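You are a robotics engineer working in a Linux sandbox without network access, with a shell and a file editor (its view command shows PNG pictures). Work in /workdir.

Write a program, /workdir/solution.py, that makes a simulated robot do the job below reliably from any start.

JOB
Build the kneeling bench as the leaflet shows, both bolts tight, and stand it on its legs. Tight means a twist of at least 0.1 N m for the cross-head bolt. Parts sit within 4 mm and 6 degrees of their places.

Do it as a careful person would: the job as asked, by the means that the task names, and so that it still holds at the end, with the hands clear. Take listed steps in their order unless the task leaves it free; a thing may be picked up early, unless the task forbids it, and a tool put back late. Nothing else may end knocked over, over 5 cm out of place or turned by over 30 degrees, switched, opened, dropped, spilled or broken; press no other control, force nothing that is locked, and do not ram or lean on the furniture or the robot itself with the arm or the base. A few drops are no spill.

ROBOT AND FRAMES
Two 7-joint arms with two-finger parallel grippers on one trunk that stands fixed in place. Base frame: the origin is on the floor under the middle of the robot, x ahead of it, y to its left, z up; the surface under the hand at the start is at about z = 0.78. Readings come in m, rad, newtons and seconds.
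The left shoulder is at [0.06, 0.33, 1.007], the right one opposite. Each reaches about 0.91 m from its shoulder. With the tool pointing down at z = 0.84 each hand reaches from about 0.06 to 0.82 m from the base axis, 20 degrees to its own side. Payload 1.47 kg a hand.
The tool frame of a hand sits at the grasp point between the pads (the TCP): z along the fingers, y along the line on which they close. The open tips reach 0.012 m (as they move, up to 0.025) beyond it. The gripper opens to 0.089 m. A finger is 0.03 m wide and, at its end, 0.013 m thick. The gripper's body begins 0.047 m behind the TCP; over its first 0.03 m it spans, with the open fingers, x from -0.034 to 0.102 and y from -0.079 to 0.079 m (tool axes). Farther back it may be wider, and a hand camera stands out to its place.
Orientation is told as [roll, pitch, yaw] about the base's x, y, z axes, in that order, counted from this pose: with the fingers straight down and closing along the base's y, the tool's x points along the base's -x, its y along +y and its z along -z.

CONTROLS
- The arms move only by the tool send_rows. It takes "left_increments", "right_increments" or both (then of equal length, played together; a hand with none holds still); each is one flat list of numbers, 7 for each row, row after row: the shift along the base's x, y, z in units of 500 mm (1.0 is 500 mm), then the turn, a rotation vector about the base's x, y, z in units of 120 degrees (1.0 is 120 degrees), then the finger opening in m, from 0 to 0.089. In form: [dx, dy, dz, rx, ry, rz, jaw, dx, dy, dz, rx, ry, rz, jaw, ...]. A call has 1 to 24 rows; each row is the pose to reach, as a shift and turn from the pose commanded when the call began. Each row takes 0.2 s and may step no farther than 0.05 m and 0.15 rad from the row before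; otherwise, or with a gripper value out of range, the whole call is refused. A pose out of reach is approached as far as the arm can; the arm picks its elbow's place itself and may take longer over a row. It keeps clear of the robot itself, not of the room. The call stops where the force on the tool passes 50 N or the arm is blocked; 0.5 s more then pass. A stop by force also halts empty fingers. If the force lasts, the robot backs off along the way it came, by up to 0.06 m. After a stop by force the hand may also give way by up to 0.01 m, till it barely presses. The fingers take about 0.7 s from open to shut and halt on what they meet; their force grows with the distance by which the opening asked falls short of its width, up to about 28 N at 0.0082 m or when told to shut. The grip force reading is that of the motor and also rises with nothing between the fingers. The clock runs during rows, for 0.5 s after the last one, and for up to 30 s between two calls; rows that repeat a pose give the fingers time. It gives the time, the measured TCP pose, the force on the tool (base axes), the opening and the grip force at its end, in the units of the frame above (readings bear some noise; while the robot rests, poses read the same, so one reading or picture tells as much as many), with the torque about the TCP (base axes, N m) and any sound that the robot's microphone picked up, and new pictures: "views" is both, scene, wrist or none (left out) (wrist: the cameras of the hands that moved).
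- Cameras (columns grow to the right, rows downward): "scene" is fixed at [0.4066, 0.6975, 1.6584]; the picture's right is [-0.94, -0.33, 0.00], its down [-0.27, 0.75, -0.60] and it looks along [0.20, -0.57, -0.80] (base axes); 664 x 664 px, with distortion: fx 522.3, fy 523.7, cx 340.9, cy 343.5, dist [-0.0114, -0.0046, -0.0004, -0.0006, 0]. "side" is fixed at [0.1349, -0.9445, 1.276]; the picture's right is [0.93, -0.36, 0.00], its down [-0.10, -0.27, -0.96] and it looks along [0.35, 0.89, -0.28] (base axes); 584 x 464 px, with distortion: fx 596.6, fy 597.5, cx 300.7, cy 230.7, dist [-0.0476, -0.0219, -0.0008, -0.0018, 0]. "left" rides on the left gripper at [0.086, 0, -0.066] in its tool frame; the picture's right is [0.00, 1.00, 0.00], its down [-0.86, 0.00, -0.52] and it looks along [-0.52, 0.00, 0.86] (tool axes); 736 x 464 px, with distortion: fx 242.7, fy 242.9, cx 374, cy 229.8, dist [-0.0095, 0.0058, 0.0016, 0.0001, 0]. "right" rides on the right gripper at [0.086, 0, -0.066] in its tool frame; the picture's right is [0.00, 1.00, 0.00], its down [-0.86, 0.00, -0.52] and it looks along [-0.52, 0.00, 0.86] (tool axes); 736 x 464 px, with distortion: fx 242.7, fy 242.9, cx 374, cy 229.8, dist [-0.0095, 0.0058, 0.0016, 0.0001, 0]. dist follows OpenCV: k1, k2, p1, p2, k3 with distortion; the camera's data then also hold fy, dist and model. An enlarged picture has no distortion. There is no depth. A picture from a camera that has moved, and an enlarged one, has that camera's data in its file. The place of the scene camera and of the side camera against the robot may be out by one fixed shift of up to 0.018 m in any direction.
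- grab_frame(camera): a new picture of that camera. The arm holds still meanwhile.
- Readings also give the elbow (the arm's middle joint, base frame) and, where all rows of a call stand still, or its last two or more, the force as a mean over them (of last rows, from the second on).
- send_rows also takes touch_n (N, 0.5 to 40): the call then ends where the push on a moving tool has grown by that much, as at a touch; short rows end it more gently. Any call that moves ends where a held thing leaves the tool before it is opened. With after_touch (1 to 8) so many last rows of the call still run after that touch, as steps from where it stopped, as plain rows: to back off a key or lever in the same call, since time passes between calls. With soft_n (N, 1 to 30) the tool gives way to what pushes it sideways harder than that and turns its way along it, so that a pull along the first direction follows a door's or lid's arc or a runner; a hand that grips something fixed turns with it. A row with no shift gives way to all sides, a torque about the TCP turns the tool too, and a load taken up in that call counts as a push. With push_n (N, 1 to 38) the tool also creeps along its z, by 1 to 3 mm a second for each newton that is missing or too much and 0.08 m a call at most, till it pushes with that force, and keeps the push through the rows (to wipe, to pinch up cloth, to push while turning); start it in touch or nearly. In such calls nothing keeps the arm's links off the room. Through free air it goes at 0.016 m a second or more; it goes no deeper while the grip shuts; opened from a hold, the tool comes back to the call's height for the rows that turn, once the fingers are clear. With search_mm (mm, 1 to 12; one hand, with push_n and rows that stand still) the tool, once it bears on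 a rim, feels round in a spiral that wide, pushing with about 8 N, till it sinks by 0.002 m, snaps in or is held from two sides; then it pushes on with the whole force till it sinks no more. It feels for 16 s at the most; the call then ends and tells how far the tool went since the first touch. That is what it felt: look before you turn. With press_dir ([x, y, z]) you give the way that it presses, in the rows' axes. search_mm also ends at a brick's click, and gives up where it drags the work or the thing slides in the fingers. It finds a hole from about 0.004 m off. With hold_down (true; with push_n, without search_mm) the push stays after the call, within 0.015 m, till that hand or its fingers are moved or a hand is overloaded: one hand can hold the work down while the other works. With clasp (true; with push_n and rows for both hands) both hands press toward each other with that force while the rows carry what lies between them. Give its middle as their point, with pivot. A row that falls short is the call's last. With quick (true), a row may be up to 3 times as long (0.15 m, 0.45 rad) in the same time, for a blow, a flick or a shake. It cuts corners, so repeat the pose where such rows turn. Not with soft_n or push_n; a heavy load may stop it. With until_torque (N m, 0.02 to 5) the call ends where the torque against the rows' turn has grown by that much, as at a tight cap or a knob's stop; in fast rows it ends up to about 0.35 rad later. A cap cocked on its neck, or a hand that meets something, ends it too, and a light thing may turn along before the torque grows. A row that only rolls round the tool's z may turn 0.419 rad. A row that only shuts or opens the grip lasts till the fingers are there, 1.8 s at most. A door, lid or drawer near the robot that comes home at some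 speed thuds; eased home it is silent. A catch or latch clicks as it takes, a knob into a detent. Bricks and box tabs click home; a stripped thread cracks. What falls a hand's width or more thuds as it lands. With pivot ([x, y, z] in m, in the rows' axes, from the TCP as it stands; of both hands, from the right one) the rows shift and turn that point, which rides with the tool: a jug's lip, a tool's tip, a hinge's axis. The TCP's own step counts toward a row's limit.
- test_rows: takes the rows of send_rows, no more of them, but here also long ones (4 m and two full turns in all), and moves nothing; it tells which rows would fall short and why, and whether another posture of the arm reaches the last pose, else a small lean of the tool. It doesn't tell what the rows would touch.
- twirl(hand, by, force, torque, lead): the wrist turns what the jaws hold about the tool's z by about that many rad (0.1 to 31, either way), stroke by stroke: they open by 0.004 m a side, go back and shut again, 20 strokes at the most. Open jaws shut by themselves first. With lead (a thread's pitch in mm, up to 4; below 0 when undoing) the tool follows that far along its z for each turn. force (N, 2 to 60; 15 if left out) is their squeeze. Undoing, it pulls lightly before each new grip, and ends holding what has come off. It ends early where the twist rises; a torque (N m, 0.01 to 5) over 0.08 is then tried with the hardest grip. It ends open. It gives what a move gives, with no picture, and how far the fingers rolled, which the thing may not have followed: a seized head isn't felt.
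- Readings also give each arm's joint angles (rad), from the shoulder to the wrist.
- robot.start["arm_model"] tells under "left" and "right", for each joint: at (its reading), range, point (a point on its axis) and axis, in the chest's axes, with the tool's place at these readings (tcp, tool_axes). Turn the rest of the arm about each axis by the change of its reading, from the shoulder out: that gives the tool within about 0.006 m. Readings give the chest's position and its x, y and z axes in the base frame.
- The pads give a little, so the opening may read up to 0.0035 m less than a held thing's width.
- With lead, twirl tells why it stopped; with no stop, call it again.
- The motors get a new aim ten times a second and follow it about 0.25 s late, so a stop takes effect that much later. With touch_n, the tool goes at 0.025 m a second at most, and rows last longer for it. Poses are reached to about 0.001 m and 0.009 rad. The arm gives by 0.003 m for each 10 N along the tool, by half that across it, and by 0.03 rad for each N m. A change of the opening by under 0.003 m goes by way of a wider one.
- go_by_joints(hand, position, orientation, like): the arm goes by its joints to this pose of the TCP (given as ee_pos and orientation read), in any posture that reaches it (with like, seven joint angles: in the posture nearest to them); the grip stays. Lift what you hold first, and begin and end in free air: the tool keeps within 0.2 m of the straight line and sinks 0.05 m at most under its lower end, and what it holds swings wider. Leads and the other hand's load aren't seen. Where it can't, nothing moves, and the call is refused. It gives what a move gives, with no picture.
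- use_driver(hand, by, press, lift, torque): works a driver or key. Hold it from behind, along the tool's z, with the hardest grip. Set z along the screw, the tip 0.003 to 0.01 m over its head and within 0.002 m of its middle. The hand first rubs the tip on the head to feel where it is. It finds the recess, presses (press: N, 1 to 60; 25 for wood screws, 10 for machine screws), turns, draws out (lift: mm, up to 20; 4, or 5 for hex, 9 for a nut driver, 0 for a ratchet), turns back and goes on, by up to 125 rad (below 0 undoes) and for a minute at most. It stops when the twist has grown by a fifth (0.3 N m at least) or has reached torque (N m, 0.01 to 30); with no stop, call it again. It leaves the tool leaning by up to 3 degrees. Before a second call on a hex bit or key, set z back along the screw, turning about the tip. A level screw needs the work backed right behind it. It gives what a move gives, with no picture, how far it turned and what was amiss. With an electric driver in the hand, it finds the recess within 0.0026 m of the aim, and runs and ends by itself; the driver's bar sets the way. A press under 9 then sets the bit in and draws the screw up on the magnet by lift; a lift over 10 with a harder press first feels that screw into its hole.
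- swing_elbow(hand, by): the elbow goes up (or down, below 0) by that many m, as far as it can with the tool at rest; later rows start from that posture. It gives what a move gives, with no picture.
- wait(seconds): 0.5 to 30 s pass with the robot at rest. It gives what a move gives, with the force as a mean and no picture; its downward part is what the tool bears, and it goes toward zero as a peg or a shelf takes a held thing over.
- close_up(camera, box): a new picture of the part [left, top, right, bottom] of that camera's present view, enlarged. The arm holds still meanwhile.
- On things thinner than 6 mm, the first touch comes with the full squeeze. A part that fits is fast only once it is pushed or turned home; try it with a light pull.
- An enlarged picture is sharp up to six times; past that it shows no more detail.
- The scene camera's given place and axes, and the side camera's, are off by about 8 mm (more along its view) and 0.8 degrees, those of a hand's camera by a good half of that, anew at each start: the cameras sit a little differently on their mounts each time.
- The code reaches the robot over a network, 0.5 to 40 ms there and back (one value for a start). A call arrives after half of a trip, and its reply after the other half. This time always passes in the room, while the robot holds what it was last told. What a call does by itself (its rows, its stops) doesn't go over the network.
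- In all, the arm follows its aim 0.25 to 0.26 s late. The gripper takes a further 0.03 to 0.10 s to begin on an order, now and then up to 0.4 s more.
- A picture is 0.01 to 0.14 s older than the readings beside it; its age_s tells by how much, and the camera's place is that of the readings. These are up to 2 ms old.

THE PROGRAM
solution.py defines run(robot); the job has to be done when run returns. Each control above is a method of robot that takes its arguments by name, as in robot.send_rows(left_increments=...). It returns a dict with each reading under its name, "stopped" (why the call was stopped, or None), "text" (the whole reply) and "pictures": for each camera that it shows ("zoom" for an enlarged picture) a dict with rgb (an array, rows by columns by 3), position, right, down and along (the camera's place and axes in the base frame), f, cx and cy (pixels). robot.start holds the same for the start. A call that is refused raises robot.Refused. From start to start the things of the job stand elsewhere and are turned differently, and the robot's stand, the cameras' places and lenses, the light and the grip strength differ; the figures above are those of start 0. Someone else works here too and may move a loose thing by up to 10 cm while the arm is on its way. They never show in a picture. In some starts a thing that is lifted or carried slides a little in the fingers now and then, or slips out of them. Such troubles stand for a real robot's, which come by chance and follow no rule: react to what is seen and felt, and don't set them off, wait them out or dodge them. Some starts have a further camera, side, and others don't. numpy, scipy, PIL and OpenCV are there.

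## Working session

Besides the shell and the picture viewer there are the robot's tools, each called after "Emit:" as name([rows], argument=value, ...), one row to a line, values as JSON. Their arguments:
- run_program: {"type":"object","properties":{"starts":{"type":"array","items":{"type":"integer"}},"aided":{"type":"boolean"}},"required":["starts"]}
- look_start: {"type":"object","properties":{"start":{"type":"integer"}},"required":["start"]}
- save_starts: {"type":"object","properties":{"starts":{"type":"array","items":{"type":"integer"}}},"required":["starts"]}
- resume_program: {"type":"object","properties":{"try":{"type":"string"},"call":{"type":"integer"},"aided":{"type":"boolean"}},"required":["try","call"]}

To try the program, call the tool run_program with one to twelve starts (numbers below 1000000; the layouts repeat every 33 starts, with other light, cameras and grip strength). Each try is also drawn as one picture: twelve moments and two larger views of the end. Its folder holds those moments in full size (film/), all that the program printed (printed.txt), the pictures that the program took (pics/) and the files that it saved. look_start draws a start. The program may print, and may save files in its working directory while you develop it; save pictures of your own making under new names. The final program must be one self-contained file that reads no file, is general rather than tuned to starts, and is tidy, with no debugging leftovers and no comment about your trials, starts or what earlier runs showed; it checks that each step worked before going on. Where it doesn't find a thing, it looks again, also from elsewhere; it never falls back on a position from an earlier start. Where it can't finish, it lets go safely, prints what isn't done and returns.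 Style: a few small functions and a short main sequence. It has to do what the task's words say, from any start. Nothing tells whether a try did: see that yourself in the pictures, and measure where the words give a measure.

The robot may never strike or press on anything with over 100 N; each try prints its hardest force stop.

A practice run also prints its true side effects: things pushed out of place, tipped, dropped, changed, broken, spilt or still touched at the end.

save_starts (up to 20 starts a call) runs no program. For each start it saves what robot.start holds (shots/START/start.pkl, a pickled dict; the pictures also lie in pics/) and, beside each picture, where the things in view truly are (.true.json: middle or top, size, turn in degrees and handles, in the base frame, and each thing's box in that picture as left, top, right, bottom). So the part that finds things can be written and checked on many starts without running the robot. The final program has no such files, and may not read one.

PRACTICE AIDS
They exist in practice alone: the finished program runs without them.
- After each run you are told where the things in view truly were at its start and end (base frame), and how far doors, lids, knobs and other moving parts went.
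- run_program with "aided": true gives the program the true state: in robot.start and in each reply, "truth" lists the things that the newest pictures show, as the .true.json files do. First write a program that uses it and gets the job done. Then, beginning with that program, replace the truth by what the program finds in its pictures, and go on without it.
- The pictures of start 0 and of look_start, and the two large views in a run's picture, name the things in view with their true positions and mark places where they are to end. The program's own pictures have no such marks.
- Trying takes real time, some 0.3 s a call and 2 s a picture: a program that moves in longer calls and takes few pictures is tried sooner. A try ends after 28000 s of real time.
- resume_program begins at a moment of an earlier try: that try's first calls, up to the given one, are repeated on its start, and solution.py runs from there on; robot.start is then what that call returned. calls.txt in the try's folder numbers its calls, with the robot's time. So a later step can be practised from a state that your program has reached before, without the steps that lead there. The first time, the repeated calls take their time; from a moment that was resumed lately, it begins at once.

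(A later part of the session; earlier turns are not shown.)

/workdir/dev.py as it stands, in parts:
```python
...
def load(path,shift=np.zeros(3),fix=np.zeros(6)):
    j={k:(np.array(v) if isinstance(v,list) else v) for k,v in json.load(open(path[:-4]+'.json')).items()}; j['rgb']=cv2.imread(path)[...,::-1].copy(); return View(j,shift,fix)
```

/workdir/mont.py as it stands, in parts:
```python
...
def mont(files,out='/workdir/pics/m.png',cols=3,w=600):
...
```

```bash
cd /workdir && ls && ls runs | tail -30 && cat build.sh && cat src/a_core.py
```

```text
__pycache__
build.sh
cal0.py
cal1.py
core.py
dev.py
exp_legs.py
last.py
lay.py
lib.py
mont.py
pics
runs
shots
solution.py
src
start0
x0.npy
002_start0
003_start0
004_start0
005_start0
006_start0
007_start0
007_start1
007_start14
007_start15
007_start2
007_start5
007_start6
007_start8
008_start6
009_start6
010_start6
011_start6
012_start6
013_start6
014_start6
015_start6
016_start6
017_start6
018_start6
019_start6
020_start6
021_start6
#!/bin/bash
cat /workdir/src/*.py > /workdir/core.py
"""Builds the kneeling bench: legs, locking bar and two bolts, then stands it on its legs."""
import itertools

import cv2
import numpy as np
from scipy import ndimage
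from scipy.optimize import least_squares
from scipy.spatial.transform import Rotation

# The robot (m, rad). Tool axes: z along the fingers, y along their closing, x toward the camera.
TABLE = 0.78
TRAVEL = 1.07
OPEN = 0.089
UP = np.array([0.0, 0.0, 1.0])
DOWNWARD = np.diag([-1.0, 1.0, -1.0])
MOUNT = np.array([0.0864, 0.0, -0.0661])
SHOULDER = {"left": np.array([0.06, 0.33, 1.007]), "right": np.array([0.06, -0.33, 1.007])}
ARM_REACH, WRIST_LENGTH, WRIST_OFFSET = 0.649, 0.247, 0.076


class Trouble(Exception):
    """A step did not work out."""


# ---------------------------------------------------------------- geometry

def turn(vector):
    return Rotation.from_rotvec(vector).as_matrix()


def turn_vector(matrix):
    return Rotation.from_matrix(matrix).as_rotvec()


def unit(vector):
    return np.asarray(vector, float) / np.linalg.norm(vector)


def wrap(angle):
    return (angle + np.pi) % (2 * np.pi) - np.pi


def heading(vector):
    return np.arctan2(vector[1], vector[0])


def level(vector):
    return np.array([vector[0], vector[1], 0.0])


def at_height(point, z):
    return np.array([point[0], point[1], z])


class Pose:
    """A rigid frame; pose @ pose chains frames and pose @ points maps points out of it."""

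    def __init__(self, p=(0, 0, 0), R=np.eye(3)):
        self.p, self.R = np.array(p, float), np.array(R, float)

    def __matmul__(self, other):
        if isinstance(other, Pose):
            return Pose(self @ other.p, self.R @ other.R)
        return np.asarray(other, float) @ self.R.T + self.p

    def __add__(self, shift):
        return Pose(self.p + shift, self.R)

    x = property(lambda self: self.R[:, 0])
    y = property(lambda self: self.R[:, 1])
    z = property(lambda self: self.R[:, 2])
    inv = property(lambda self: Pose(-self.p @ self.R, self.R.T))

    def at_height(self, z):
        return Pose(at_height(self.p, z), self.R)

    def turned(self, vector, pivot):
        R = turn(vector)
        return Pose(pivot + R @ (self.p - pivot), R @ self.R)


def flat(point, yaw=0.0):
    return Pose(point, turn(UP * yaw))


def tool_down(point, yaw, lean=0.0):
    """Fingers down with the camera toward yaw; lean tips the fingers toward the camera's side."""
    return Pose(point, turn(UP * (yaw + np.pi)) @ DOWNWARD @ turn([0, lean, 0]))


def tool_yaw(pose):
    """The camera's side of the tool, once the tool is swung straight down."""
    axis = np.cross(pose.z, -UP)
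    swing = axis / max(np.linalg.norm(axis), 1e-9) * np.arccos(np.clip(-pose.z[2], -1, 1))
    return heading(turn(swing) @ pose.x)


# ---------------------------------------------------------------- pictures

class View:
    """A picture and its camera."""

    def __init__(self, picture, shift=np.zeros(3), fix=np.zeros(6)):
        self.rgb = picture.get("rgb")
        axes = np.array([picture["right"], picture["down"], picture["along"]]).T
        self.mounted = Pose(picture["position"] - shift, Rotation.from_matrix(axes).as_matrix())
        self.f = np.array([picture["f"], picture.get("fy", picture["f"])])
        self.centre = np.array([picture["cx"], picture["cy"]])
        self.dist = picture.get("dist", np.zeros(5))
        self.size = np.array(self.rgb.shape[1::-1])
        self.adjust(fix)

    def adjust(self, fix):
        self.camera = self.mounted @ Pose(fix[:3], turn(fix[3:]))

    def pixels(self, points):
        local = (np.asarray(points) - self.camera.p) @ self.camera.R
        n = np.clip(local[..., :2] / np.maximum(local[..., 2:], 1e-4), -2.5, 2.5)
        k1, k2, p1, p2, k3 = self.dist
        a, b = n[..., 0], n[..., 1]
        r2 = np.minimum(a * a + b * b, 4.0)
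        skew = np.stack([2 * p1 * a * b + p2 * (r2 + 2 * a * a), p1 * (r2 + 2 * b * b) + 2 * p2 * a * b], -1)
        return (n * (1 + r2 * (k1 + r2 * (k2 + r2 * k3)))[..., None] + skew) * self.f + self.centre

    def shows(self, pixels, margin=1):
        return np.all((pixels >= margin) & (pixels < self.size - 1 - margin), axis=-1)

    def sample(self, image, pixels, outside=np.nan):
        grid = pixels.astype(np.float32)
        return cv2.remap(image, grid[..., 0], grid[..., 1], cv2.INTER_LINEAR,
                         borderMode=cv2.BORDER_CONSTANT, borderValue=(outside,) * 3)

    def plan(self, image, frame, half, step):
        """The image laid out on a frame's x-y plane (rows along x); NaN where it is not in view."""
        return self.sample(image, self.pixels(plane_grid(frame, half, step)))


def plane_grid(frame, half, step):
    xs, ys = (np.arange(-round(h / step), round(h / step) + 1) * step for h in np.broadcast_to(half, 2))
    return frame.p + xs[:, None, None] * frame.x + ys[None, :, None] * frame.y


# ---------------------------------------------------------------- arms

class Hand:
    """One arm with its gripper and camera."""

    def __init__(self, rig, side):
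        self.rig, self.robot, self.side, self.shoulder = rig, rig.robot, side, SHOULDER[side]
        self.sign = 1 if side == "left" else -1
        self.aim, self.jaw = self.pose, min(self.opening, OPEN)
        self.fix, self.shifts = np.zeros(6), []

    def read(self, name):
        return np.array(self.rig.reading[f"{self.side}_{name}"])

    opening = property(lambda self: float(self.read("opening")))
    other = property(lambda self: self.rig.hands["right" if self.side == "left" else "left"])

    @property
    def pose(self):
        return Pose(self.read("ee_pos"), Rotation.from_euler("xyz", self.read("orientation")).as_matrix() @ DOWNWARD)

    def azimuth(self, pose):
        return heading(pose.p - WRIST_LENGTH * pose.z - self.shoulder)

    def roll(self, pose):
        """About the last joint's angle at a pose: 0 with the camera on the far side."""
        return wrap(tool_yaw(pose) - self.azimuth(pose))

    def spare_reach(self, pose):
        """How far the wrist is from the nearer of its outer and inner limits."""
        arm = pose.p - WRIST_LENGTH * pose.z - self.shoulder
        along = arm @ pose.z
        across = np.linalg.norm(arm - along * pose.z) - WRIST_OFFSET
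        distance = np.hypot(along, across)
        return min(ARM_REACH - distance, distance - 0.14)

    def spin_to(self, goal):
        """The turn about the vertical to a goal that stays within the last joint's range."""
        now = self.roll(self.aim)
        joint = self.sign * self.read("joint angles")[6]
        now = joint + wrap(now - joint)
        return self.roll(goal) - now + wrap(self.azimuth(goal) - self.azimuth(self.aim))

    def path(self, goal, speed, spin=0.0, pivot=None):
        """Poses, one a row, eased in and out, from the present aim to a goal."""
        start = self.aim
        swing = turn_vector(goal.R @ (turn(UP * spin) @ start.R).T)
        arm = np.zeros(3) if pivot is None else start.inv @ pivot
        shift = goal @ arm - start @ arm
        angle = abs(spin) + np.linalg.norm(swing)
        rows = max((np.linalg.norm(shift) + angle * np.linalg.norm(arm)) / (0.2 * speed),
                   angle / min(0.13, speed), 1e-3)
        steps = np.ones(int(np.ceil(rows)))
        if len(steps) > 2:
            steps = np.r_[0.4, steps, 0.4]
        poses = []
        for part in np.cumsum(steps) / steps.sum():
            R = turn(part * swing) @ turn(UP * part * spin) @ start.R
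            poses.append(Pose(start @ arm + part * shift - R @ arm, R))
        return poses

    def rows(self, poses):
        return {f"{self.side}_increments": [
            float(value) for pose in poses for value in
            (*(pose.p - self.aim.p) / 0.5, *turn_vector(pose.R @ self.aim.R.T) / np.radians(120), self.jaw)]}

    def follow(self, poses, **options):
        """Play the poses; gives the reason if the arm stopped on the way."""
        while poses:
            count = 1
            while (count < min(24, len(poses))
                   and np.linalg.norm(turn_vector(poses[count].R @ self.aim.R.T)) < 2.9):
                count += 1
            reply = self.rig.call("send_rows", **self.rows(poses[:count]), **options)
            self.aim, poses = poses[count - 1], poses[count:]
            if reply["stopped"] or "push_n" in options or "soft_n" in options or not self.is_at(self.aim, 0.012):
                self.aim = self.pose
            if reply["stopped"]:
                return reply["stopped"]
        return None

    def is_at(self, goal, tolerance):
        pose = self.pose
        return (np.linalg.norm(pose.p - goal.p) < tolerance
                and np.linalg.norm(turn_vector(pose.R @ goal.R.T)) < 6 * tolerance)

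    def move(self, goal, speed=0.2, spin=0.0, pivot=None, **options):
        return self.follow(self.path(goal, speed, spin, pivot), **options)

    def shift(self, offset, speed=0.1, **options):
        return self.move(self.aim + offset, speed, **options)

    def settle(self, goal, tolerance=0.0009):
        """Take out what is left between the measured pose and a goal."""
        for _ in range(4):
            if self.is_at(goal, tolerance):
                break
            pose = self.pose
            self.move(Pose(self.aim.p + 0.8 * (goal.p - pose.p), goal.R @ pose.R.T @ self.aim.R), 0.05)

    def grip(self, jaw):
        self.jaw = jaw
        self.follow([self.aim])

    def force(self):
        self.rig.call("wait", seconds=0.5)
        return self.read("mean force")

    def view(self, picture):
        self.shifts.append(picture["position"] - self.pose @ MOUNT)
        return View(picture, np.median(self.shifts[-15:], axis=0), self.fix)

    def look(self, points=None, margin=0.0):
        """A picture from this hand, enlarged round the points if there are any."""
        if points is None:
            return self.view(self.robot.grab_frame(camera=self.side)["pictures"][self.side])
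        whole = View(self.rig.first_pictures[self.side])
        whole.camera = self.pose @ self.rig.mounts[self.side]
        points = np.atleast_2d(points)
        pixels = whole.pixels(points)
        pad = margin * whole.f[0] / np.linalg.norm(points - whole.camera.p, axis=1).min()
        low, high = pixels.min(0) - pad, pixels.max(0) + pad
        half = np.clip(((high - low) / whole.size).max(), 1 / 6, 0.98) * whole.size / 2
        middle = np.clip((low + high) / 2, half, whole.size - half)
        box = [int(v) for v in (*(middle - half), *(middle + half))]
        return self.view(self.robot.close_up(camera=self.side, box=box)["pictures"]["zoom"])


class Rig:
    """The robot with its latest readings."""

    def __init__(self, robot):
        self.robot, self.reading, self.first_pictures = robot, robot.start, robot.start["pictures"]
        self.hands = {side: Hand(self, side) for side in SHOULDER}
        self.mounts = {side: Pose(MOUNT, hand.pose.R.T @ View(self.first_pictures[side]).camera.R)
                       for side, hand in self.hands.items()}

    def call(self, name, **arguments):
        self.reading = getattr(self.robot, name)(**arguments)
        return self.reading
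```

```bash
cd /workdir && cat src/b_ring.py dev.py mont.py last.py lay.py exp_legs.py
```

```text
SEAT_TOP = TABLE + 0.02
INSERTS = np.array([[-0.085, 0, 0], [0.085, 0, 0]])


def disc(radius, step, inner=0.0):
    n = int(radius / step) + 2
    r = np.hypot(*np.mgrid[-n:n + 1, -n:n + 1]) * step
    weights = np.clip((radius - r) / step + 0.5, 0, 1) * (np.clip((r - inner) / step + 0.5, 0, 1) if inner else 1)
    return (weights / weights.sum()).astype(np.float32)


def peak(score):
    """The place of a map's greatest value, to a fraction of a cell, from the map's middle."""
    i, j = np.unravel_index(np.argmax(score[1:-1, 1:-1]), np.array(score.shape) - 2)
    fine = [0.5 * (a - c) / min(a - 2 * b + c, -1e-9) for a, b, c in (score[i:i + 3, j + 1], score[i + 1, j:j + 3])]
    return np.array([i, j]) + 1 + np.clip(fine, -1, 1) - (np.array(score.shape) - 1) / 2, score[i + 1, j + 1]


def find_insert(view, near, reach):
    """A brass ring round a dark hole, within reach of a point; gives the point and the match."""
    step = 0.0002
    patch = view.plan(view.rgb.astype(np.float32), flat(near), reach + 0.011, step)
    patch = np.nan_to_num(patch, nan=0.0)
    light = np.log(patch.sum(2) + 30)
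    yellow = (patch[..., 1] - patch[..., 2]) / (patch[..., 0] + 20)
    mean = lambda image, outer, inner=0.0: cv2.filter2D(image, -1, disc(outer, step, inner))
    ring = mean(yellow, 0.0064, 0.0048) - mean(yellow, 0.0080, 0.0064)
    dark = mean(light, 0.0062, 0.0042) - mean(light, 0.0027)
    offset, match = peak(ring * np.clip(dark, 0, 0.6) / 0.6)
    return near + [*(offset * step), 0], match
import pickle,time,glob,sys,os
import numpy as np
LOG=open('log.txt','w') if '/runs/' in os.getcwd() else sys.stdout
np.set_printoptions(precision=4,suppress=True,linewidth=200)
def log(*a): print(*a,file=LOG,flush=True)
def show(h,tag=''):
    L=h.rig.reading; s=h.side
    ex=[l[:260].replace("the force on the tool changed by as much as was asked; the commanded pose now lies on the row's line, as far along as the tool got",'touch') for l in L['text'].split('\n') if not l.startswith(('left_','right_','chest','time_s','left joints','right joints'))]
    log(tag,s[0],L['time_s'],L[s+'_ee_pos'],L[s+'_orientation'],'F',L.get(s+'_mean force',L[s+'_force']),'M',L[s+'_moment'],'jaw',L[s+'_opening'],L[s+'_grip_force'],'q',np.round(L[s+'_joint angles'],1),*ex)
def truth(rig,*names,cam='scene'):
    r=rig.robot.grab_frame(camera=cam)
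    T=[t for t in r['truth'] if any(n in t['name'] for n in names)]
    log('   TRUTH',[(t['name'][-4:],t['centre'],t.get('yaw'),t.get('tilt')) for t in T]); return T
def zoom(rig,cam,X,half=60):
    c=rig.first_pictures[cam]; v=np.array(X)-c['position']; u=np.array([v@c['right'],v@c['down']])/(v@c['along'])*c['f']+[c['cx'],c['cy']]; H,W=c['rgb'].shape[:2]
    hv=half*H/W; u=np.clip(u,[half,hv],[W-half,H-hv])
    return rig.robot.close_up(camera=cam,box=[int(u[0]-half),int(u[1]-hv),int(u[0]+half),int(u[1]+hv)])
class Resumed:
    """robot whose start has pictures, for resumed tries"""
    def __init__(s,robot):
        s._r=robot; s.start=dict(robot.start)
        if 'left_ee_pos' not in s.start: s.start=dict(robot.wait(seconds=.5))
        s.start['pictures']=dict(s.start.get('pictures',{}))
        for c in ('left','right','scene','side'):
            if c not in s.start['pictures']:
                try: s.start['pictures'][c]=robot.grab_frame(camera=c)['pictures'][c]
                except robot.Refused: pass
    def __getattr__(s,n): return getattr(s._r,n)
from core import *
def park(h):
    g=tool_down([.3,h.sign*.55,1.15],h.sign*1.0); h.move(h.aim.at_height(1.12)); h.move(g,spin=h.spin_to(g))
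def go(h,g,z=1.05):
    h.move(h.aim.at_height(max(z,h.aim.p[2]))); h.move(g.at_height(z),spin=h.spin_to(g)); h.move(g+UP*.02,.15); h.move(g,.05); h.settle(g)
def resume6(robot):
    rig=Rig(Resumed(robot)); L,R=rig.hands['left'],rig.hands['right']
    L.fix,R.fix,seat=pickle.load(open('/workdir/runs/008_start6/state.pkl','rb'))
    return rig,L,R,seat
def roll(h,angle,step=.4,**o):
    n=int(np.ceil(abs(angle)/step)); a=h.aim
    return h.follow([a@Pose(R=turn(UP*angle*(k+1)/n)) for k in range(n)],**o)
def moment(h,n=6):
    M=[];F=[]
    for _ in range(n): F.append(h.force()); M.append(h.read('moment'))
    return np.mean(F,0),np.mean(M,0)
import json,cv2
def load(path,shift=np.zeros(3),fix=np.zeros(6)):
    j={k:(np.array(v) if isinstance(v,list) else v) for k,v in json.load(open(path[:-4]+'.json')).items()}; j['rgb']=cv2.imread(path)[...,::-1].copy(); return View(j,shift,fix)
import sys,glob,cv2,numpy as np
def mont(files,out='/workdir/pics/m.png',cols=3,w=600):
    ims=[]
    for f in files:
        im=cv2.imread(f) if isinstance(f,str) else f
        s=min(w/im.shape[1], w*464/736/im.shape[0]) if im.shape[1]>1.3*im.shape[0] else w/im.shape[1]
        im=cv2.resize(im,None,fx=s,fy=s,interpolation=cv2.INTER_AREA)
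        if isinstance(f,str): cv2.putText(im,f.split('/')[-1][:-4],(4,16),0,.5,(0,255,255),1)
        ims.append(im)
    H=max(i.shape[0] for i in ims); rows=-(-len(ims)//cols)
    M=np.zeros((H*rows,w*cols,3),np.uint8)
    for k,i in enumerate(ims): M[k//cols*H:k//cols*H+i.shape[0],k%cols*w:k%cols*w+min(w,i.shape[1])]=i[:,:w]
    cv2.imwrite(out,M)
if __name__=='__main__':
    run=sorted(glob.glob(f'/workdir/runs/{sys.argv[1]}*'))[-1]
    fs=[sorted(glob.glob(f'{run}/pics/{int(n):03d}_*.png'))[0] for n in sys.argv[4:]]
    mont(fs,cols=int(sys.argv[2]),w=int(sys.argv[3]))
import sys,glob,mont
R=sorted(glob.glob('/workdir/runs/*'))[-1]
n=int(sys.argv[1]) if len(sys.argv)>1 else 0
print(R); t=open(R+'/printed.txt').read()
print(t[:max(0,len(t)-1900)] if n==0 else '')
fs=[f for f in sorted(glob.glob(R+"/pics/*.png")) if "/000_" not in f and 'scene' not in f]
if len(sys.argv)>2: fs=eval('fs'+sys.argv[2])
if fs: mont.mont(fs[-8:],cols=4 if len(fs)>6 else 3 if len(fs)>4 else 2,w=380 if len(fs)>6 else 480 if len(fs)>4 else 640)
import json,glob,sys,pickle
import numpy as np, cv2
def things(s):
    seen={}
    for f in glob.glob(f'shots/{s}/pics/*.true.json'):
        for t in json.load(open(f))['things']:
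            seen[(t['name'],tuple(t['centre']))]=t
    return list(seen.values())
if __name__=='__main__':
    tiles=[]
    for s in range(33):
        T=things(s)
        if not T: continue
        st=pickle.load(open(f'shots/{s}/start.pkl','rb'))
        im=np.full((330,450,3),255,np.uint8)
        P=lambda x,y:(int(270-y*330),int(325-x*330))
        for sy in (.33,-.33): cv2.circle(im,P(.06,sy),10,(0,0,0),2)
        for h in('left','right'): cv2.circle(im,P(*st[h+'_ee_pos'][:2]),4,(200,0,200),1)
        for t in T:
            c=t['centre']
            if 'size' in t:
                a=np.radians(t['yaw']); R=np.array([[np.cos(a),-np.sin(a)],[np.sin(a),np.cos(a)]])
                pts=[P(*(np.array(c[:2])+R@(np.array(t['size'][:2])/2*k))) for k in([1,1],[1,-1],[-1,-1],[-1,1])]
                col=(0,0,255) if 'electric' in t['name'] else (0,160,200) if 'screwdriver' in t['name'] else (255,0,0) if 'bolt' in t['name'] else (0,60,120)
                cv2.polylines(im,[np.array(pts)],True,col,1)
            elif 'mat' in t['name']: cv2.circle(im,P(*c[:2]),18,(0,160,0),1)
        cv2.putText(im,str(s)+(' side' if 'side' in st['pictures'] else ''),(5,20),0,.6,(0,0,0),1)
        cv2.rectangle(im,(0,0),(449,329),(128,128,128))
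        tiles.append(im)
        seat=[t for t in T if t['name']=='bench seat'][0]
        print(s, 'seat',seat['centre'][:2],seat['yaw'],'L',st['left_ee_pos'],'R',st['right_ee_pos'],'way',[t['now'] for t in T if 'way' in t['name']], [ (t['centre'],t['yaw']) for t in T if 'leaf' in t['name']])
    while len(tiles)%4: tiles.append(tiles[0]*0)
    cv2.imwrite('pics/lay.png',np.vstack([np.hstack(tiles[i:i+4]) for i in range(0,len(tiles),4)]))
import sys; sys.path.insert(0,'/workdir')
from core import *
from dev import *
def calibrate(h,seat):
    obs=[]
    for roll,z in ((-2.0,1.08),(-.7,1.02),(.7,1.08),(2.0,1.0))[::h.sign]:
        c=seat.p; yaw=heading(c-h.shoulder)+roll
        g=tool_down(at_height(c,z),yaw); g=g+(-.03*g.x)
        h.move(g,spin=h.spin_to(g)); show(h,'cal')
        v=h.look(seat@INSERTS,.03)
        for k in (0,1):
            X,m=find_insert(v,seat@INSERTS[k],.015); obs.append((v,k,v.pixels(X))); log('   ',X,m)
    def res(x):
        s=flat([x[6],x[7],SEAT_TOP+x[9]],x[8]); out=[]
        for v,k,uv in obs: v.adjust(x[:6]); out+=list((v.pixels(s@INSERTS[k])-uv)/v.f*1000)
        return np.r_[out,x[9]/.002*.3,x[:3]/.004*.3,x[3:6]/.008*.3]
    r=least_squares(res,np.r_[np.zeros(6),seat.p[:2],heading(seat.x),0],x_scale=.001); x=r.x
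    log('CAL',x,r.fun.round(2),np.median(h.shifts,0),np.std(h.shifts,0)); h.fix=x[:6]
    return flat([x[6],x[7],SEAT_TOP],x[8])
def park(h):
    g=tool_down([.3,h.sign*.55,1.15],h.sign*1.0); h.move(h.aim.at_height(1.12)); h.move(g,spin=h.spin_to(g)); show(h,'park')
def run(robot):
    rig=Rig(robot); L,R=rig.hands['left'],rig.hands['right']
    T=robot.start['truth']; get=lambda n:[t for t in T if t['name']==n]
    t=get('bench seat')[0]; seat=flat(at_height(t['centre'],SEAT_TOP),np.radians(t['yaw']%180))
    park(L); s1=calibrate(R,seat); park(R); seat=calibrate(L,seat)
    legs=sorted(get('bench leg'),key=lambda t:-t['centre'][1])
    for k,t in enumerate(legs):
        c=np.array(t['centre']); yaw=np.radians((t['yaw']+180)%180-90)+(np.pi if k else 0)
        g=tool_down(at_height(c,.93),yaw); L.jaw=.04
        L.move(L.aim.at_height(1.06)); L.move(g.at_height(1.04),spin=L.spin_to(g)); L.move(g,.1); L.settle(g); L.grip(0); show(L,'leg')
        held=L.pose.inv@flat(at_height(c,.794),yaw)
        L.shift(UP*.03,.05); L.look()
        goal=flat(seat@[.16*(1-2*k),0,.004],heading(-seat.y))@held.inv
        L.move(goal.at_height(1.0),.15,spin=L.spin_to(goal)); L.look(); L.move(goal,.08); L.settle(goal); show(L,'hover'); L.look()
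        L.shift(-UP*.02,.02,touch_n=8); show(L,'touch'); log('depth',(L.pose@held).p[2]-SEAT_TOP)
        L.grip(.04); L.shift(UP*.12); truth(rig,'bench')
    pickle.dump((L.fix,R.fix,seat),open('state.pkl','wb'))
```

```bash
cd /workdir && python lay.py && cat solution.py && ls shots/3 shots/3/pics && python -c "
import json
print(json.dumps(json.load(open('shots/3/pics/000_scene.true.json')))[:3500])"
```

```text
0 seat [0.449, 0.1] -91.0 L [0.3861, 0.2554, 1.0875] R [0.3816, -0.0878, 1.0964] way [0.005] []
1 seat [0.308, -0.177] -88.0 L [0.3182, 0.0384, 1.148] R [0.4499, -0.4287, 1.0442] way [0.005] []
2 seat [0.325, 0.024] -91.0 L [0.3413, 0.1922, 1.1301] R [0.3866, -0.063, 1.0749] way [0.005] []
3 seat [0.392, 0.019] 92.0 L [0.3191, 0.6353, 1.1409] R [0.3663, -0.1383, 1.1268] way [0.005] []
4 seat [0.517, 0.071] -95.0 L [0.4344, 0.3313, 1.0659] R [0.3838, -0.0781, 1.072] way [0.005] []
5 seat [0.368, 0.051] -90.0 L [0.3876, 0.2528, 1.0953] R [0.4337, -0.33, 1.0958] way [0.005] []
6 seat [0.366, 0.062] -93.0 L [0.3869, 0.254, 1.1118] R [0.3734, -0.1176, 1.1327] way [0.005] []
7 seat [0.449, 0.094] -91.0 L [0.3784, 0.267, 1.0875] R [0.3862, -0.0645, 1.0823] way [0.005] []
8 seat [0.339, 0.015] -87.0 L [0.4116, 0.2115, 1.0817] R [0.377, -0.1058, 1.1143] way [0.005] []
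9 seat [0.435, 0.109] -92.0 L [0.3799, 0.2645, 1.1298] R [0.4623, -0.0153, 1.1143] way [0.005] []
10 seat [0.465, 0.086] -91.0 L [0.4916, 0.4017, 1.0661] R [0.45, -0.107, 1.0487] way [0.005] []
11 seat [0.375, 0.165] -94.0 L [0.39, 0.3464, 1.0716] R [0.3878, -0.0533, 1.1004] way [0.005] []
12 seat [0.374, 0.026] -97.0 L [0.3351, 0.6212, 1.0442] R [0.42, -0.1948, 1.0667] way [0.005] []
13 seat [0.419, 0.155] -86.0 L [0.4573, 0.478, 1.0782] R [0.386, -0.0652, 1.1269] way [0.005] []
14 seat [0.37, -0.056] -91.0 L [0.4246, 0.184, 1.0553] R [0.434, -0.3299, 1.0549] way [0.005] []
15 seat [0.327, 0.023] -84.0 L [0.3924, 0.2458, 1.0927] R [0.4386, -0.1474, 1.0416] way [0.005] []
16 seat [0.477, 0.118] -93.0 L [0.3177, 0.2292, 1.139] R [0.3883, -0.0508, 1.1314] way [0.005] []
17 seat [0.322, -0.183] -88.0 L [0.3197, 0.0213, 1.1479] R [0.3776, -0.328, 1.0726] way [0.005] []
18 seat [0.399, -0.062] -84.0 L [0.3808, 0.0912, 1.1372] R [0.5496, -0.3303, 1.0957] way [0.005] []
19 seat [0.461, -0.333] -138.0 L [0.3189, -0.0309, 1.1478] R [0.3582, -0.4021, 1.1464] way [] []
import sys; sys.path.insert(0,'/workdir')
from dev import *
PROF=np.array([[0,.08,0],[0,-.08,0],[0,.08,-.02],[0,-.08,-.02],[0,.065,.139],[0,-.065,.162]])
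def bench(seat,th,clear):
    R=turn([-th,0,0]); P=PROF@R.T
    return seat@Pose([0,-(P[:,1].min()+P[:,1].max())/2,-.02+clear-P[:,2].min()],R)
def swing(h,seat,grip,a,b,clear=.012):
    n=int(abs(b-a)/.07)+1
    h.move(bench(seat,a,clear)@grip,.05); log(h.force())
    P=[bench(seat,t,clear)@grip for t in np.linspace(a,b,n+1)[1:]]
    for k in range(0,n,8):
        s=h.follow(P[k:k+8]); show(h,'swing'); truth(h.rig,'seat'); log(h.read('elbow'))
        if s: break
def run(robot):
    rig,L,R,seat=resume6(robot)
    seat=flat([.364,.063,.8],np.radians(86))
    h=L; h.jaw=.05
    g=tool_down(seat@[0,0,.004+.0245],heading(-seat.x)); go(h,g,1.1); h.grip(0); show(h,'bar')
    grip=seat.inv@h.pose
    swing(h,seat,grip,0,np.radians(92)); zoom(rig,'side',seat.p,200)
    h.shift(-UP*.03,.02,touch_n=6); show(h,'down'); h.grip(.06); show(h,'open'); truth(rig,'seat','leg')
    h.shift(-h.aim.z*.04,.05); zoom(rig,'side',seat.p,200)
    h.shift(UP*.2); show(h,'up')
    b=bench(seat,np.radians(96),0)
    t=[t for t in truth(rig,'seat')][0]; b=b+(np.array(t['centre'])-b@[0,0,-.01])
    grip=Pose([0,-.08+.032,-.01],np.array([[-1,0,0],[0,0,1],[0,1,0]]).T); g=b@grip
    h.jaw=.045; h.move(g+(-g.z*.12)); show(h,'over'); h.look(); h.move(g,.08); h.grip(0); show(h,'edge')
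    swing(h,seat,grip,np.radians(96),np.radians(171)); zoom(rig,'side',seat.p,200)
    h.shift(-UP*.03,.02,touch_n=6); show(h,'down'); h.grip(.05); show(h,'open'); truth(rig,'seat','leg')
    h.shift(-h.aim.z*.07,.05); show(h,'back'); zoom(rig,'side',seat.p,200)
    h.shift(UP*.15); h.look()
shots/3:
pics
start.pkl

shots/3/pics:
000_left.json
000_left.png
000_left.true.json
000_right.json
000_right.png
000_right.true.json
000_scene.json
000_scene.png
000_scene.true.json
000_side.json
000_side.png
000_side.true.json
{"time_s": 0.0, "things": [{"name": "bench seat", "centre": [0.392, 0.019, 0.79], "size": [0.42, 0.16, 0.02], "yaw": 92.0, "tilt": 0, "foot_top_z": [0.78, 0.8], "box": [200, 424, 516, 647]}, {"name": "bench leg", "centre": [0.587, 0.192, 0.881], "size": [0.018, 0.13, 0.174], "yaw": -93.0, "tilt": 0, "foot_top_z": [0.794, 0.968], "box": [285, 276, 344, 404]}, {"name": "bench leg", "centre": [0.584, 0.122, 0.881], "size": [0.018, 0.13, 0.174], "yaw": 87.0, "tilt": 0, "foot_top_z": [0.794, 0.968], "box": [327, 303, 385, 425]}, {"name": "locking bar", "centre": [0.615, 0.284, 0.789], "size": [0.366, 0.036, 0.018], "yaw": -2.0, "tilt": 0, "foot_top_z": [0.78, 0.798], "box": [204, 263, 343, 433]}, {"name": "cross-head bolt", "centre": [0.72, 0.086, 0.799], "size": [0.011, 0.011, 0.039], "yaw": 125.0, "tilt": 0, "foot_top_z": [0.78, 0.818], "box": [414, 331, 421, 349]}, {"name": "cross-head bolt", "centre": [0.722, 0.387, 0.799], "size": [0.011, 0.011, 0.039], "yaw": 30.0, "tilt": 0, "foot_top_z": [0.78, 0.818], "box": [255, 262, 262, 279]}, {"name": "electric cross screwdriver", "centre": [0.432, 0.449, 0.939], "size": [0.042, 0.042, 0.134], "yaw": -20.0, "tilt": 0, "foot_top_z": [0.872, 1.006], "box": [77, 283, 130, 358]}, {"name": "way bar (green end pushed in: it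 drives in; red: o", "centre": [0.43, 0.445, 0.888], "moves": "slides", "axis": [-0.35, -0.94, -0.01], "now": 0.005, "shut_open": [-0.005, 0.005], "box": [116, 350, 128, 363]}, {"name": "cross screwdriver", "centre": [0.51, 0.421, 0.881], "size": [0.032, 0.028, 0.19], "yaw": -20.0, "tilt": 1, "foot_top_z": [0.786, 0.976], "box": [141, 275, 170, 335]}, {"name": "electric cross screwdriver shaft", "centre": [0.432, 0.45, 0.835], "moves": "turns", "axis": [0.0, -0.01, 1.0], "pivot": [0.432, 0.45, 0.786], "now": 0.0, "shut_open": [0.0, 360.0], "box": [116, 358, 122, 364]}, {"name": "tool block", "centre": [0.472, 0.435, 0.815], "size": [0.19, 0.07, 0.07], "yaw": -20.0, "tilt": 0, "foot_top_z": [0.78, 0.85], "box": [77, 302, 212, 420]}]}
```

View /workdir/pics/lay.png

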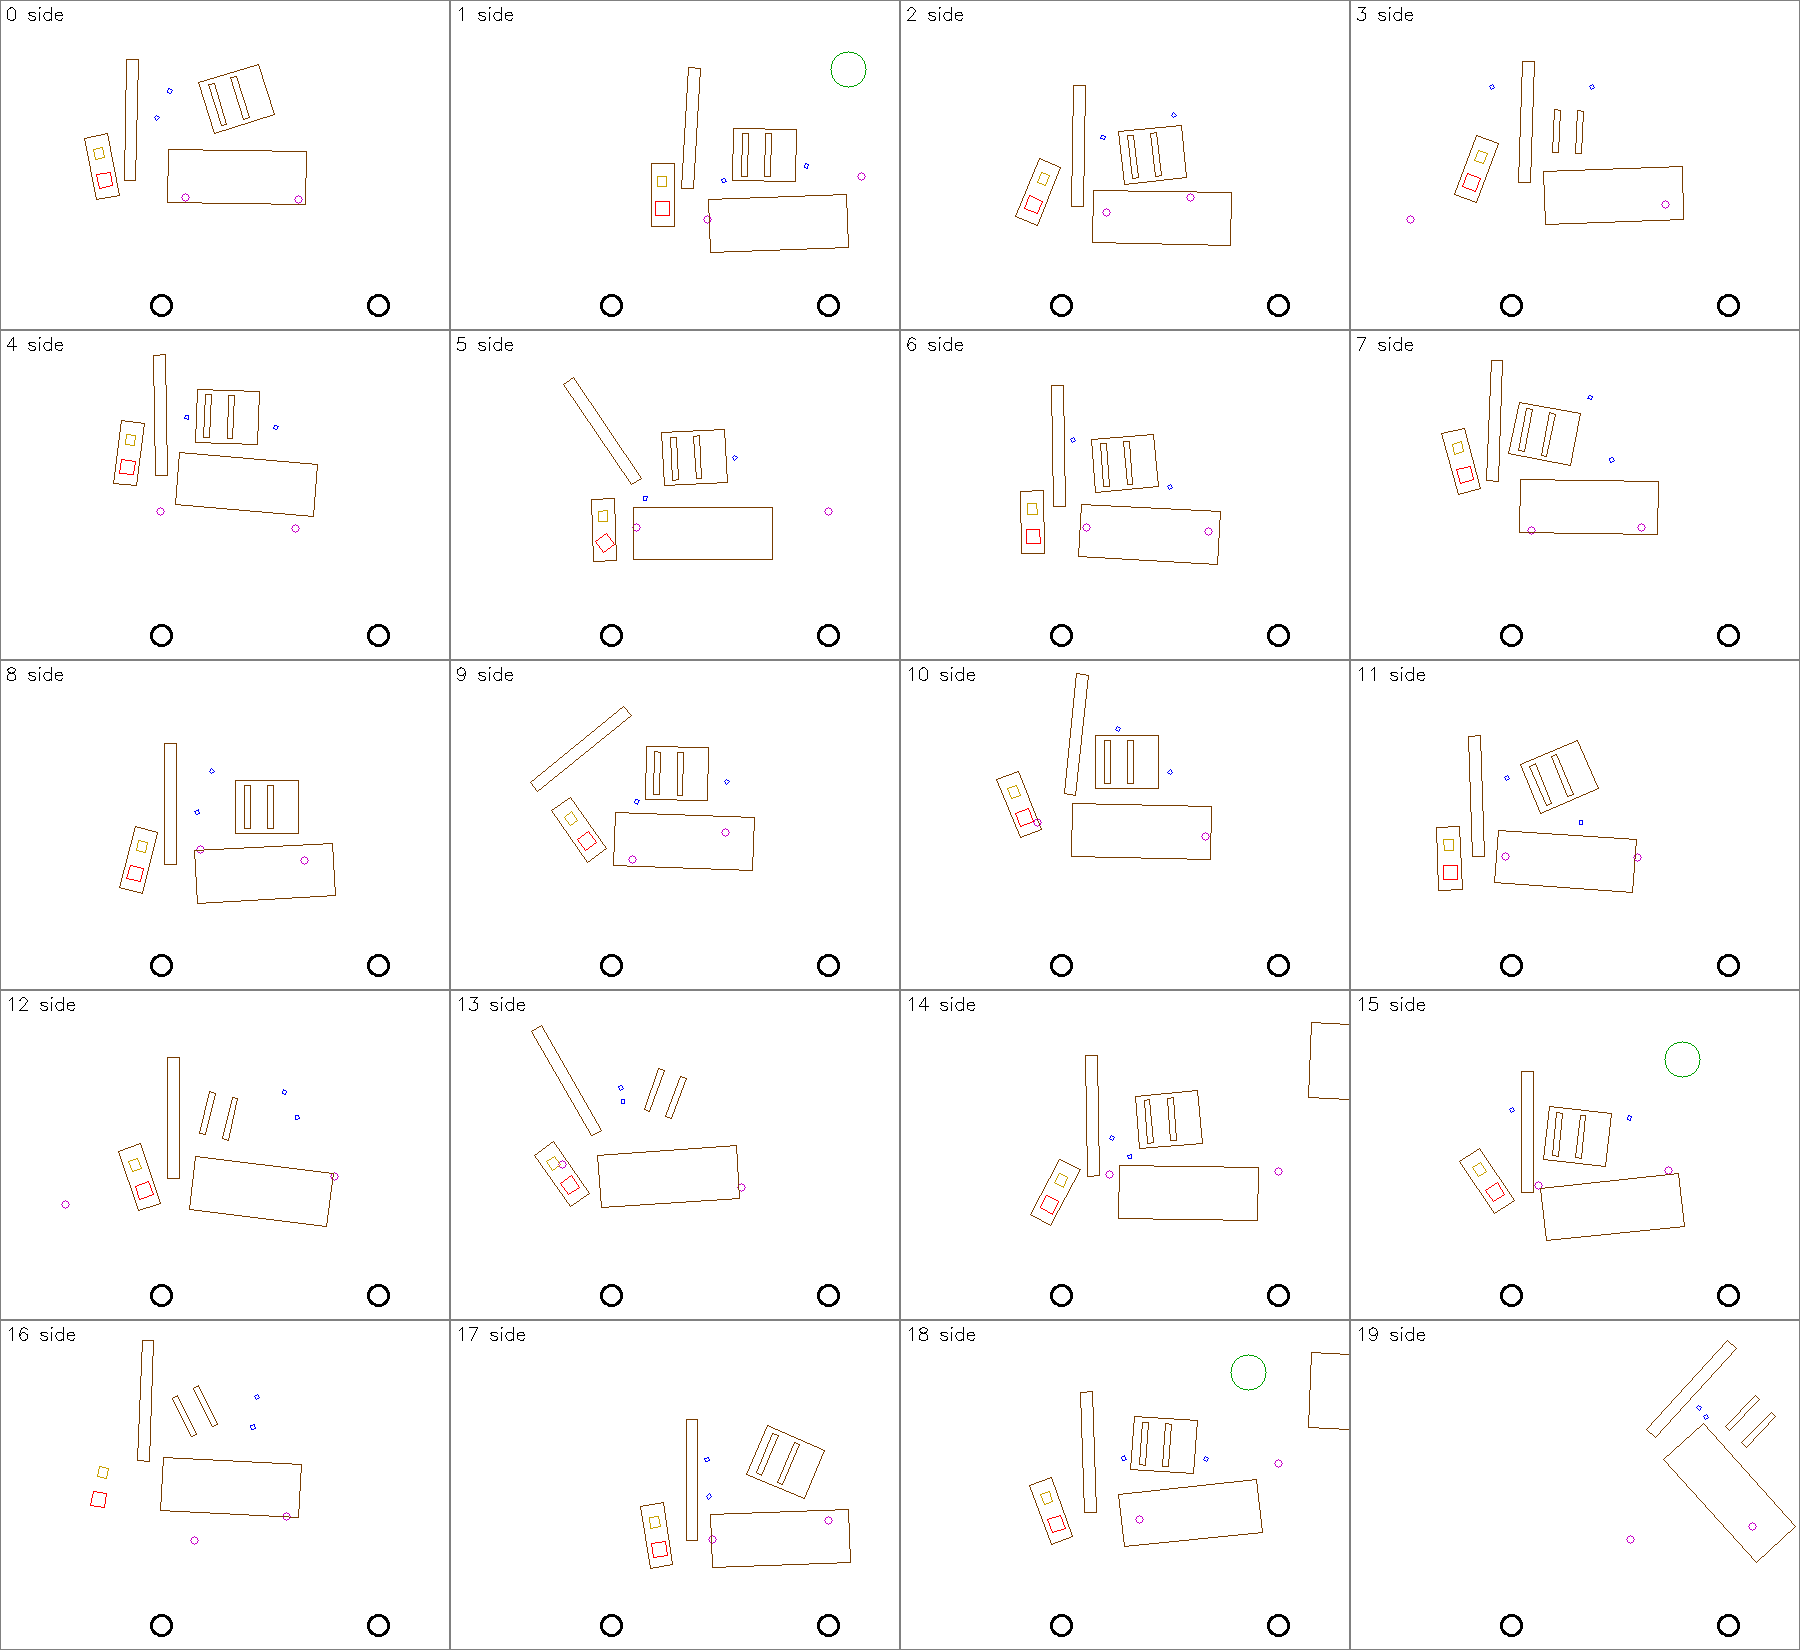

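View /workdir/start0/pics/000_scene.png

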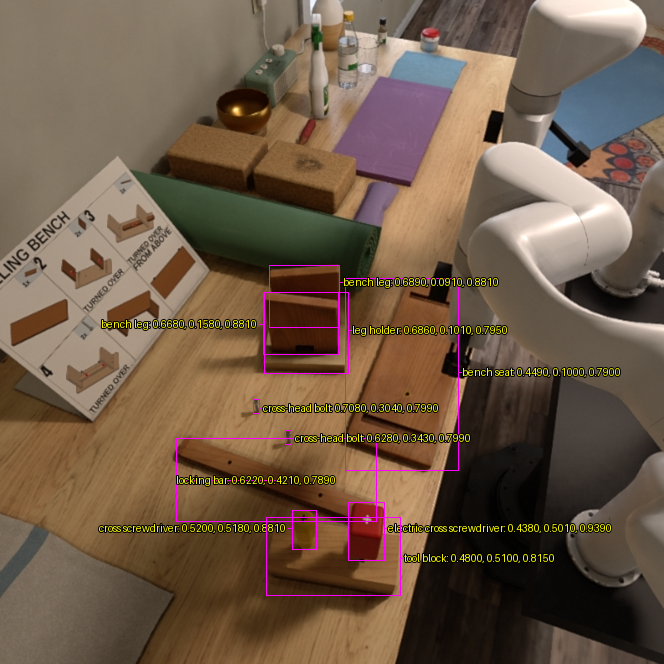

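```bash
cd /workdir && python -c "
import mont
mont.mont([f'shots/{s}/pics/000_scene.png' for s in range(20)],cols=5,w=380)"
```

```text
(no output)
```

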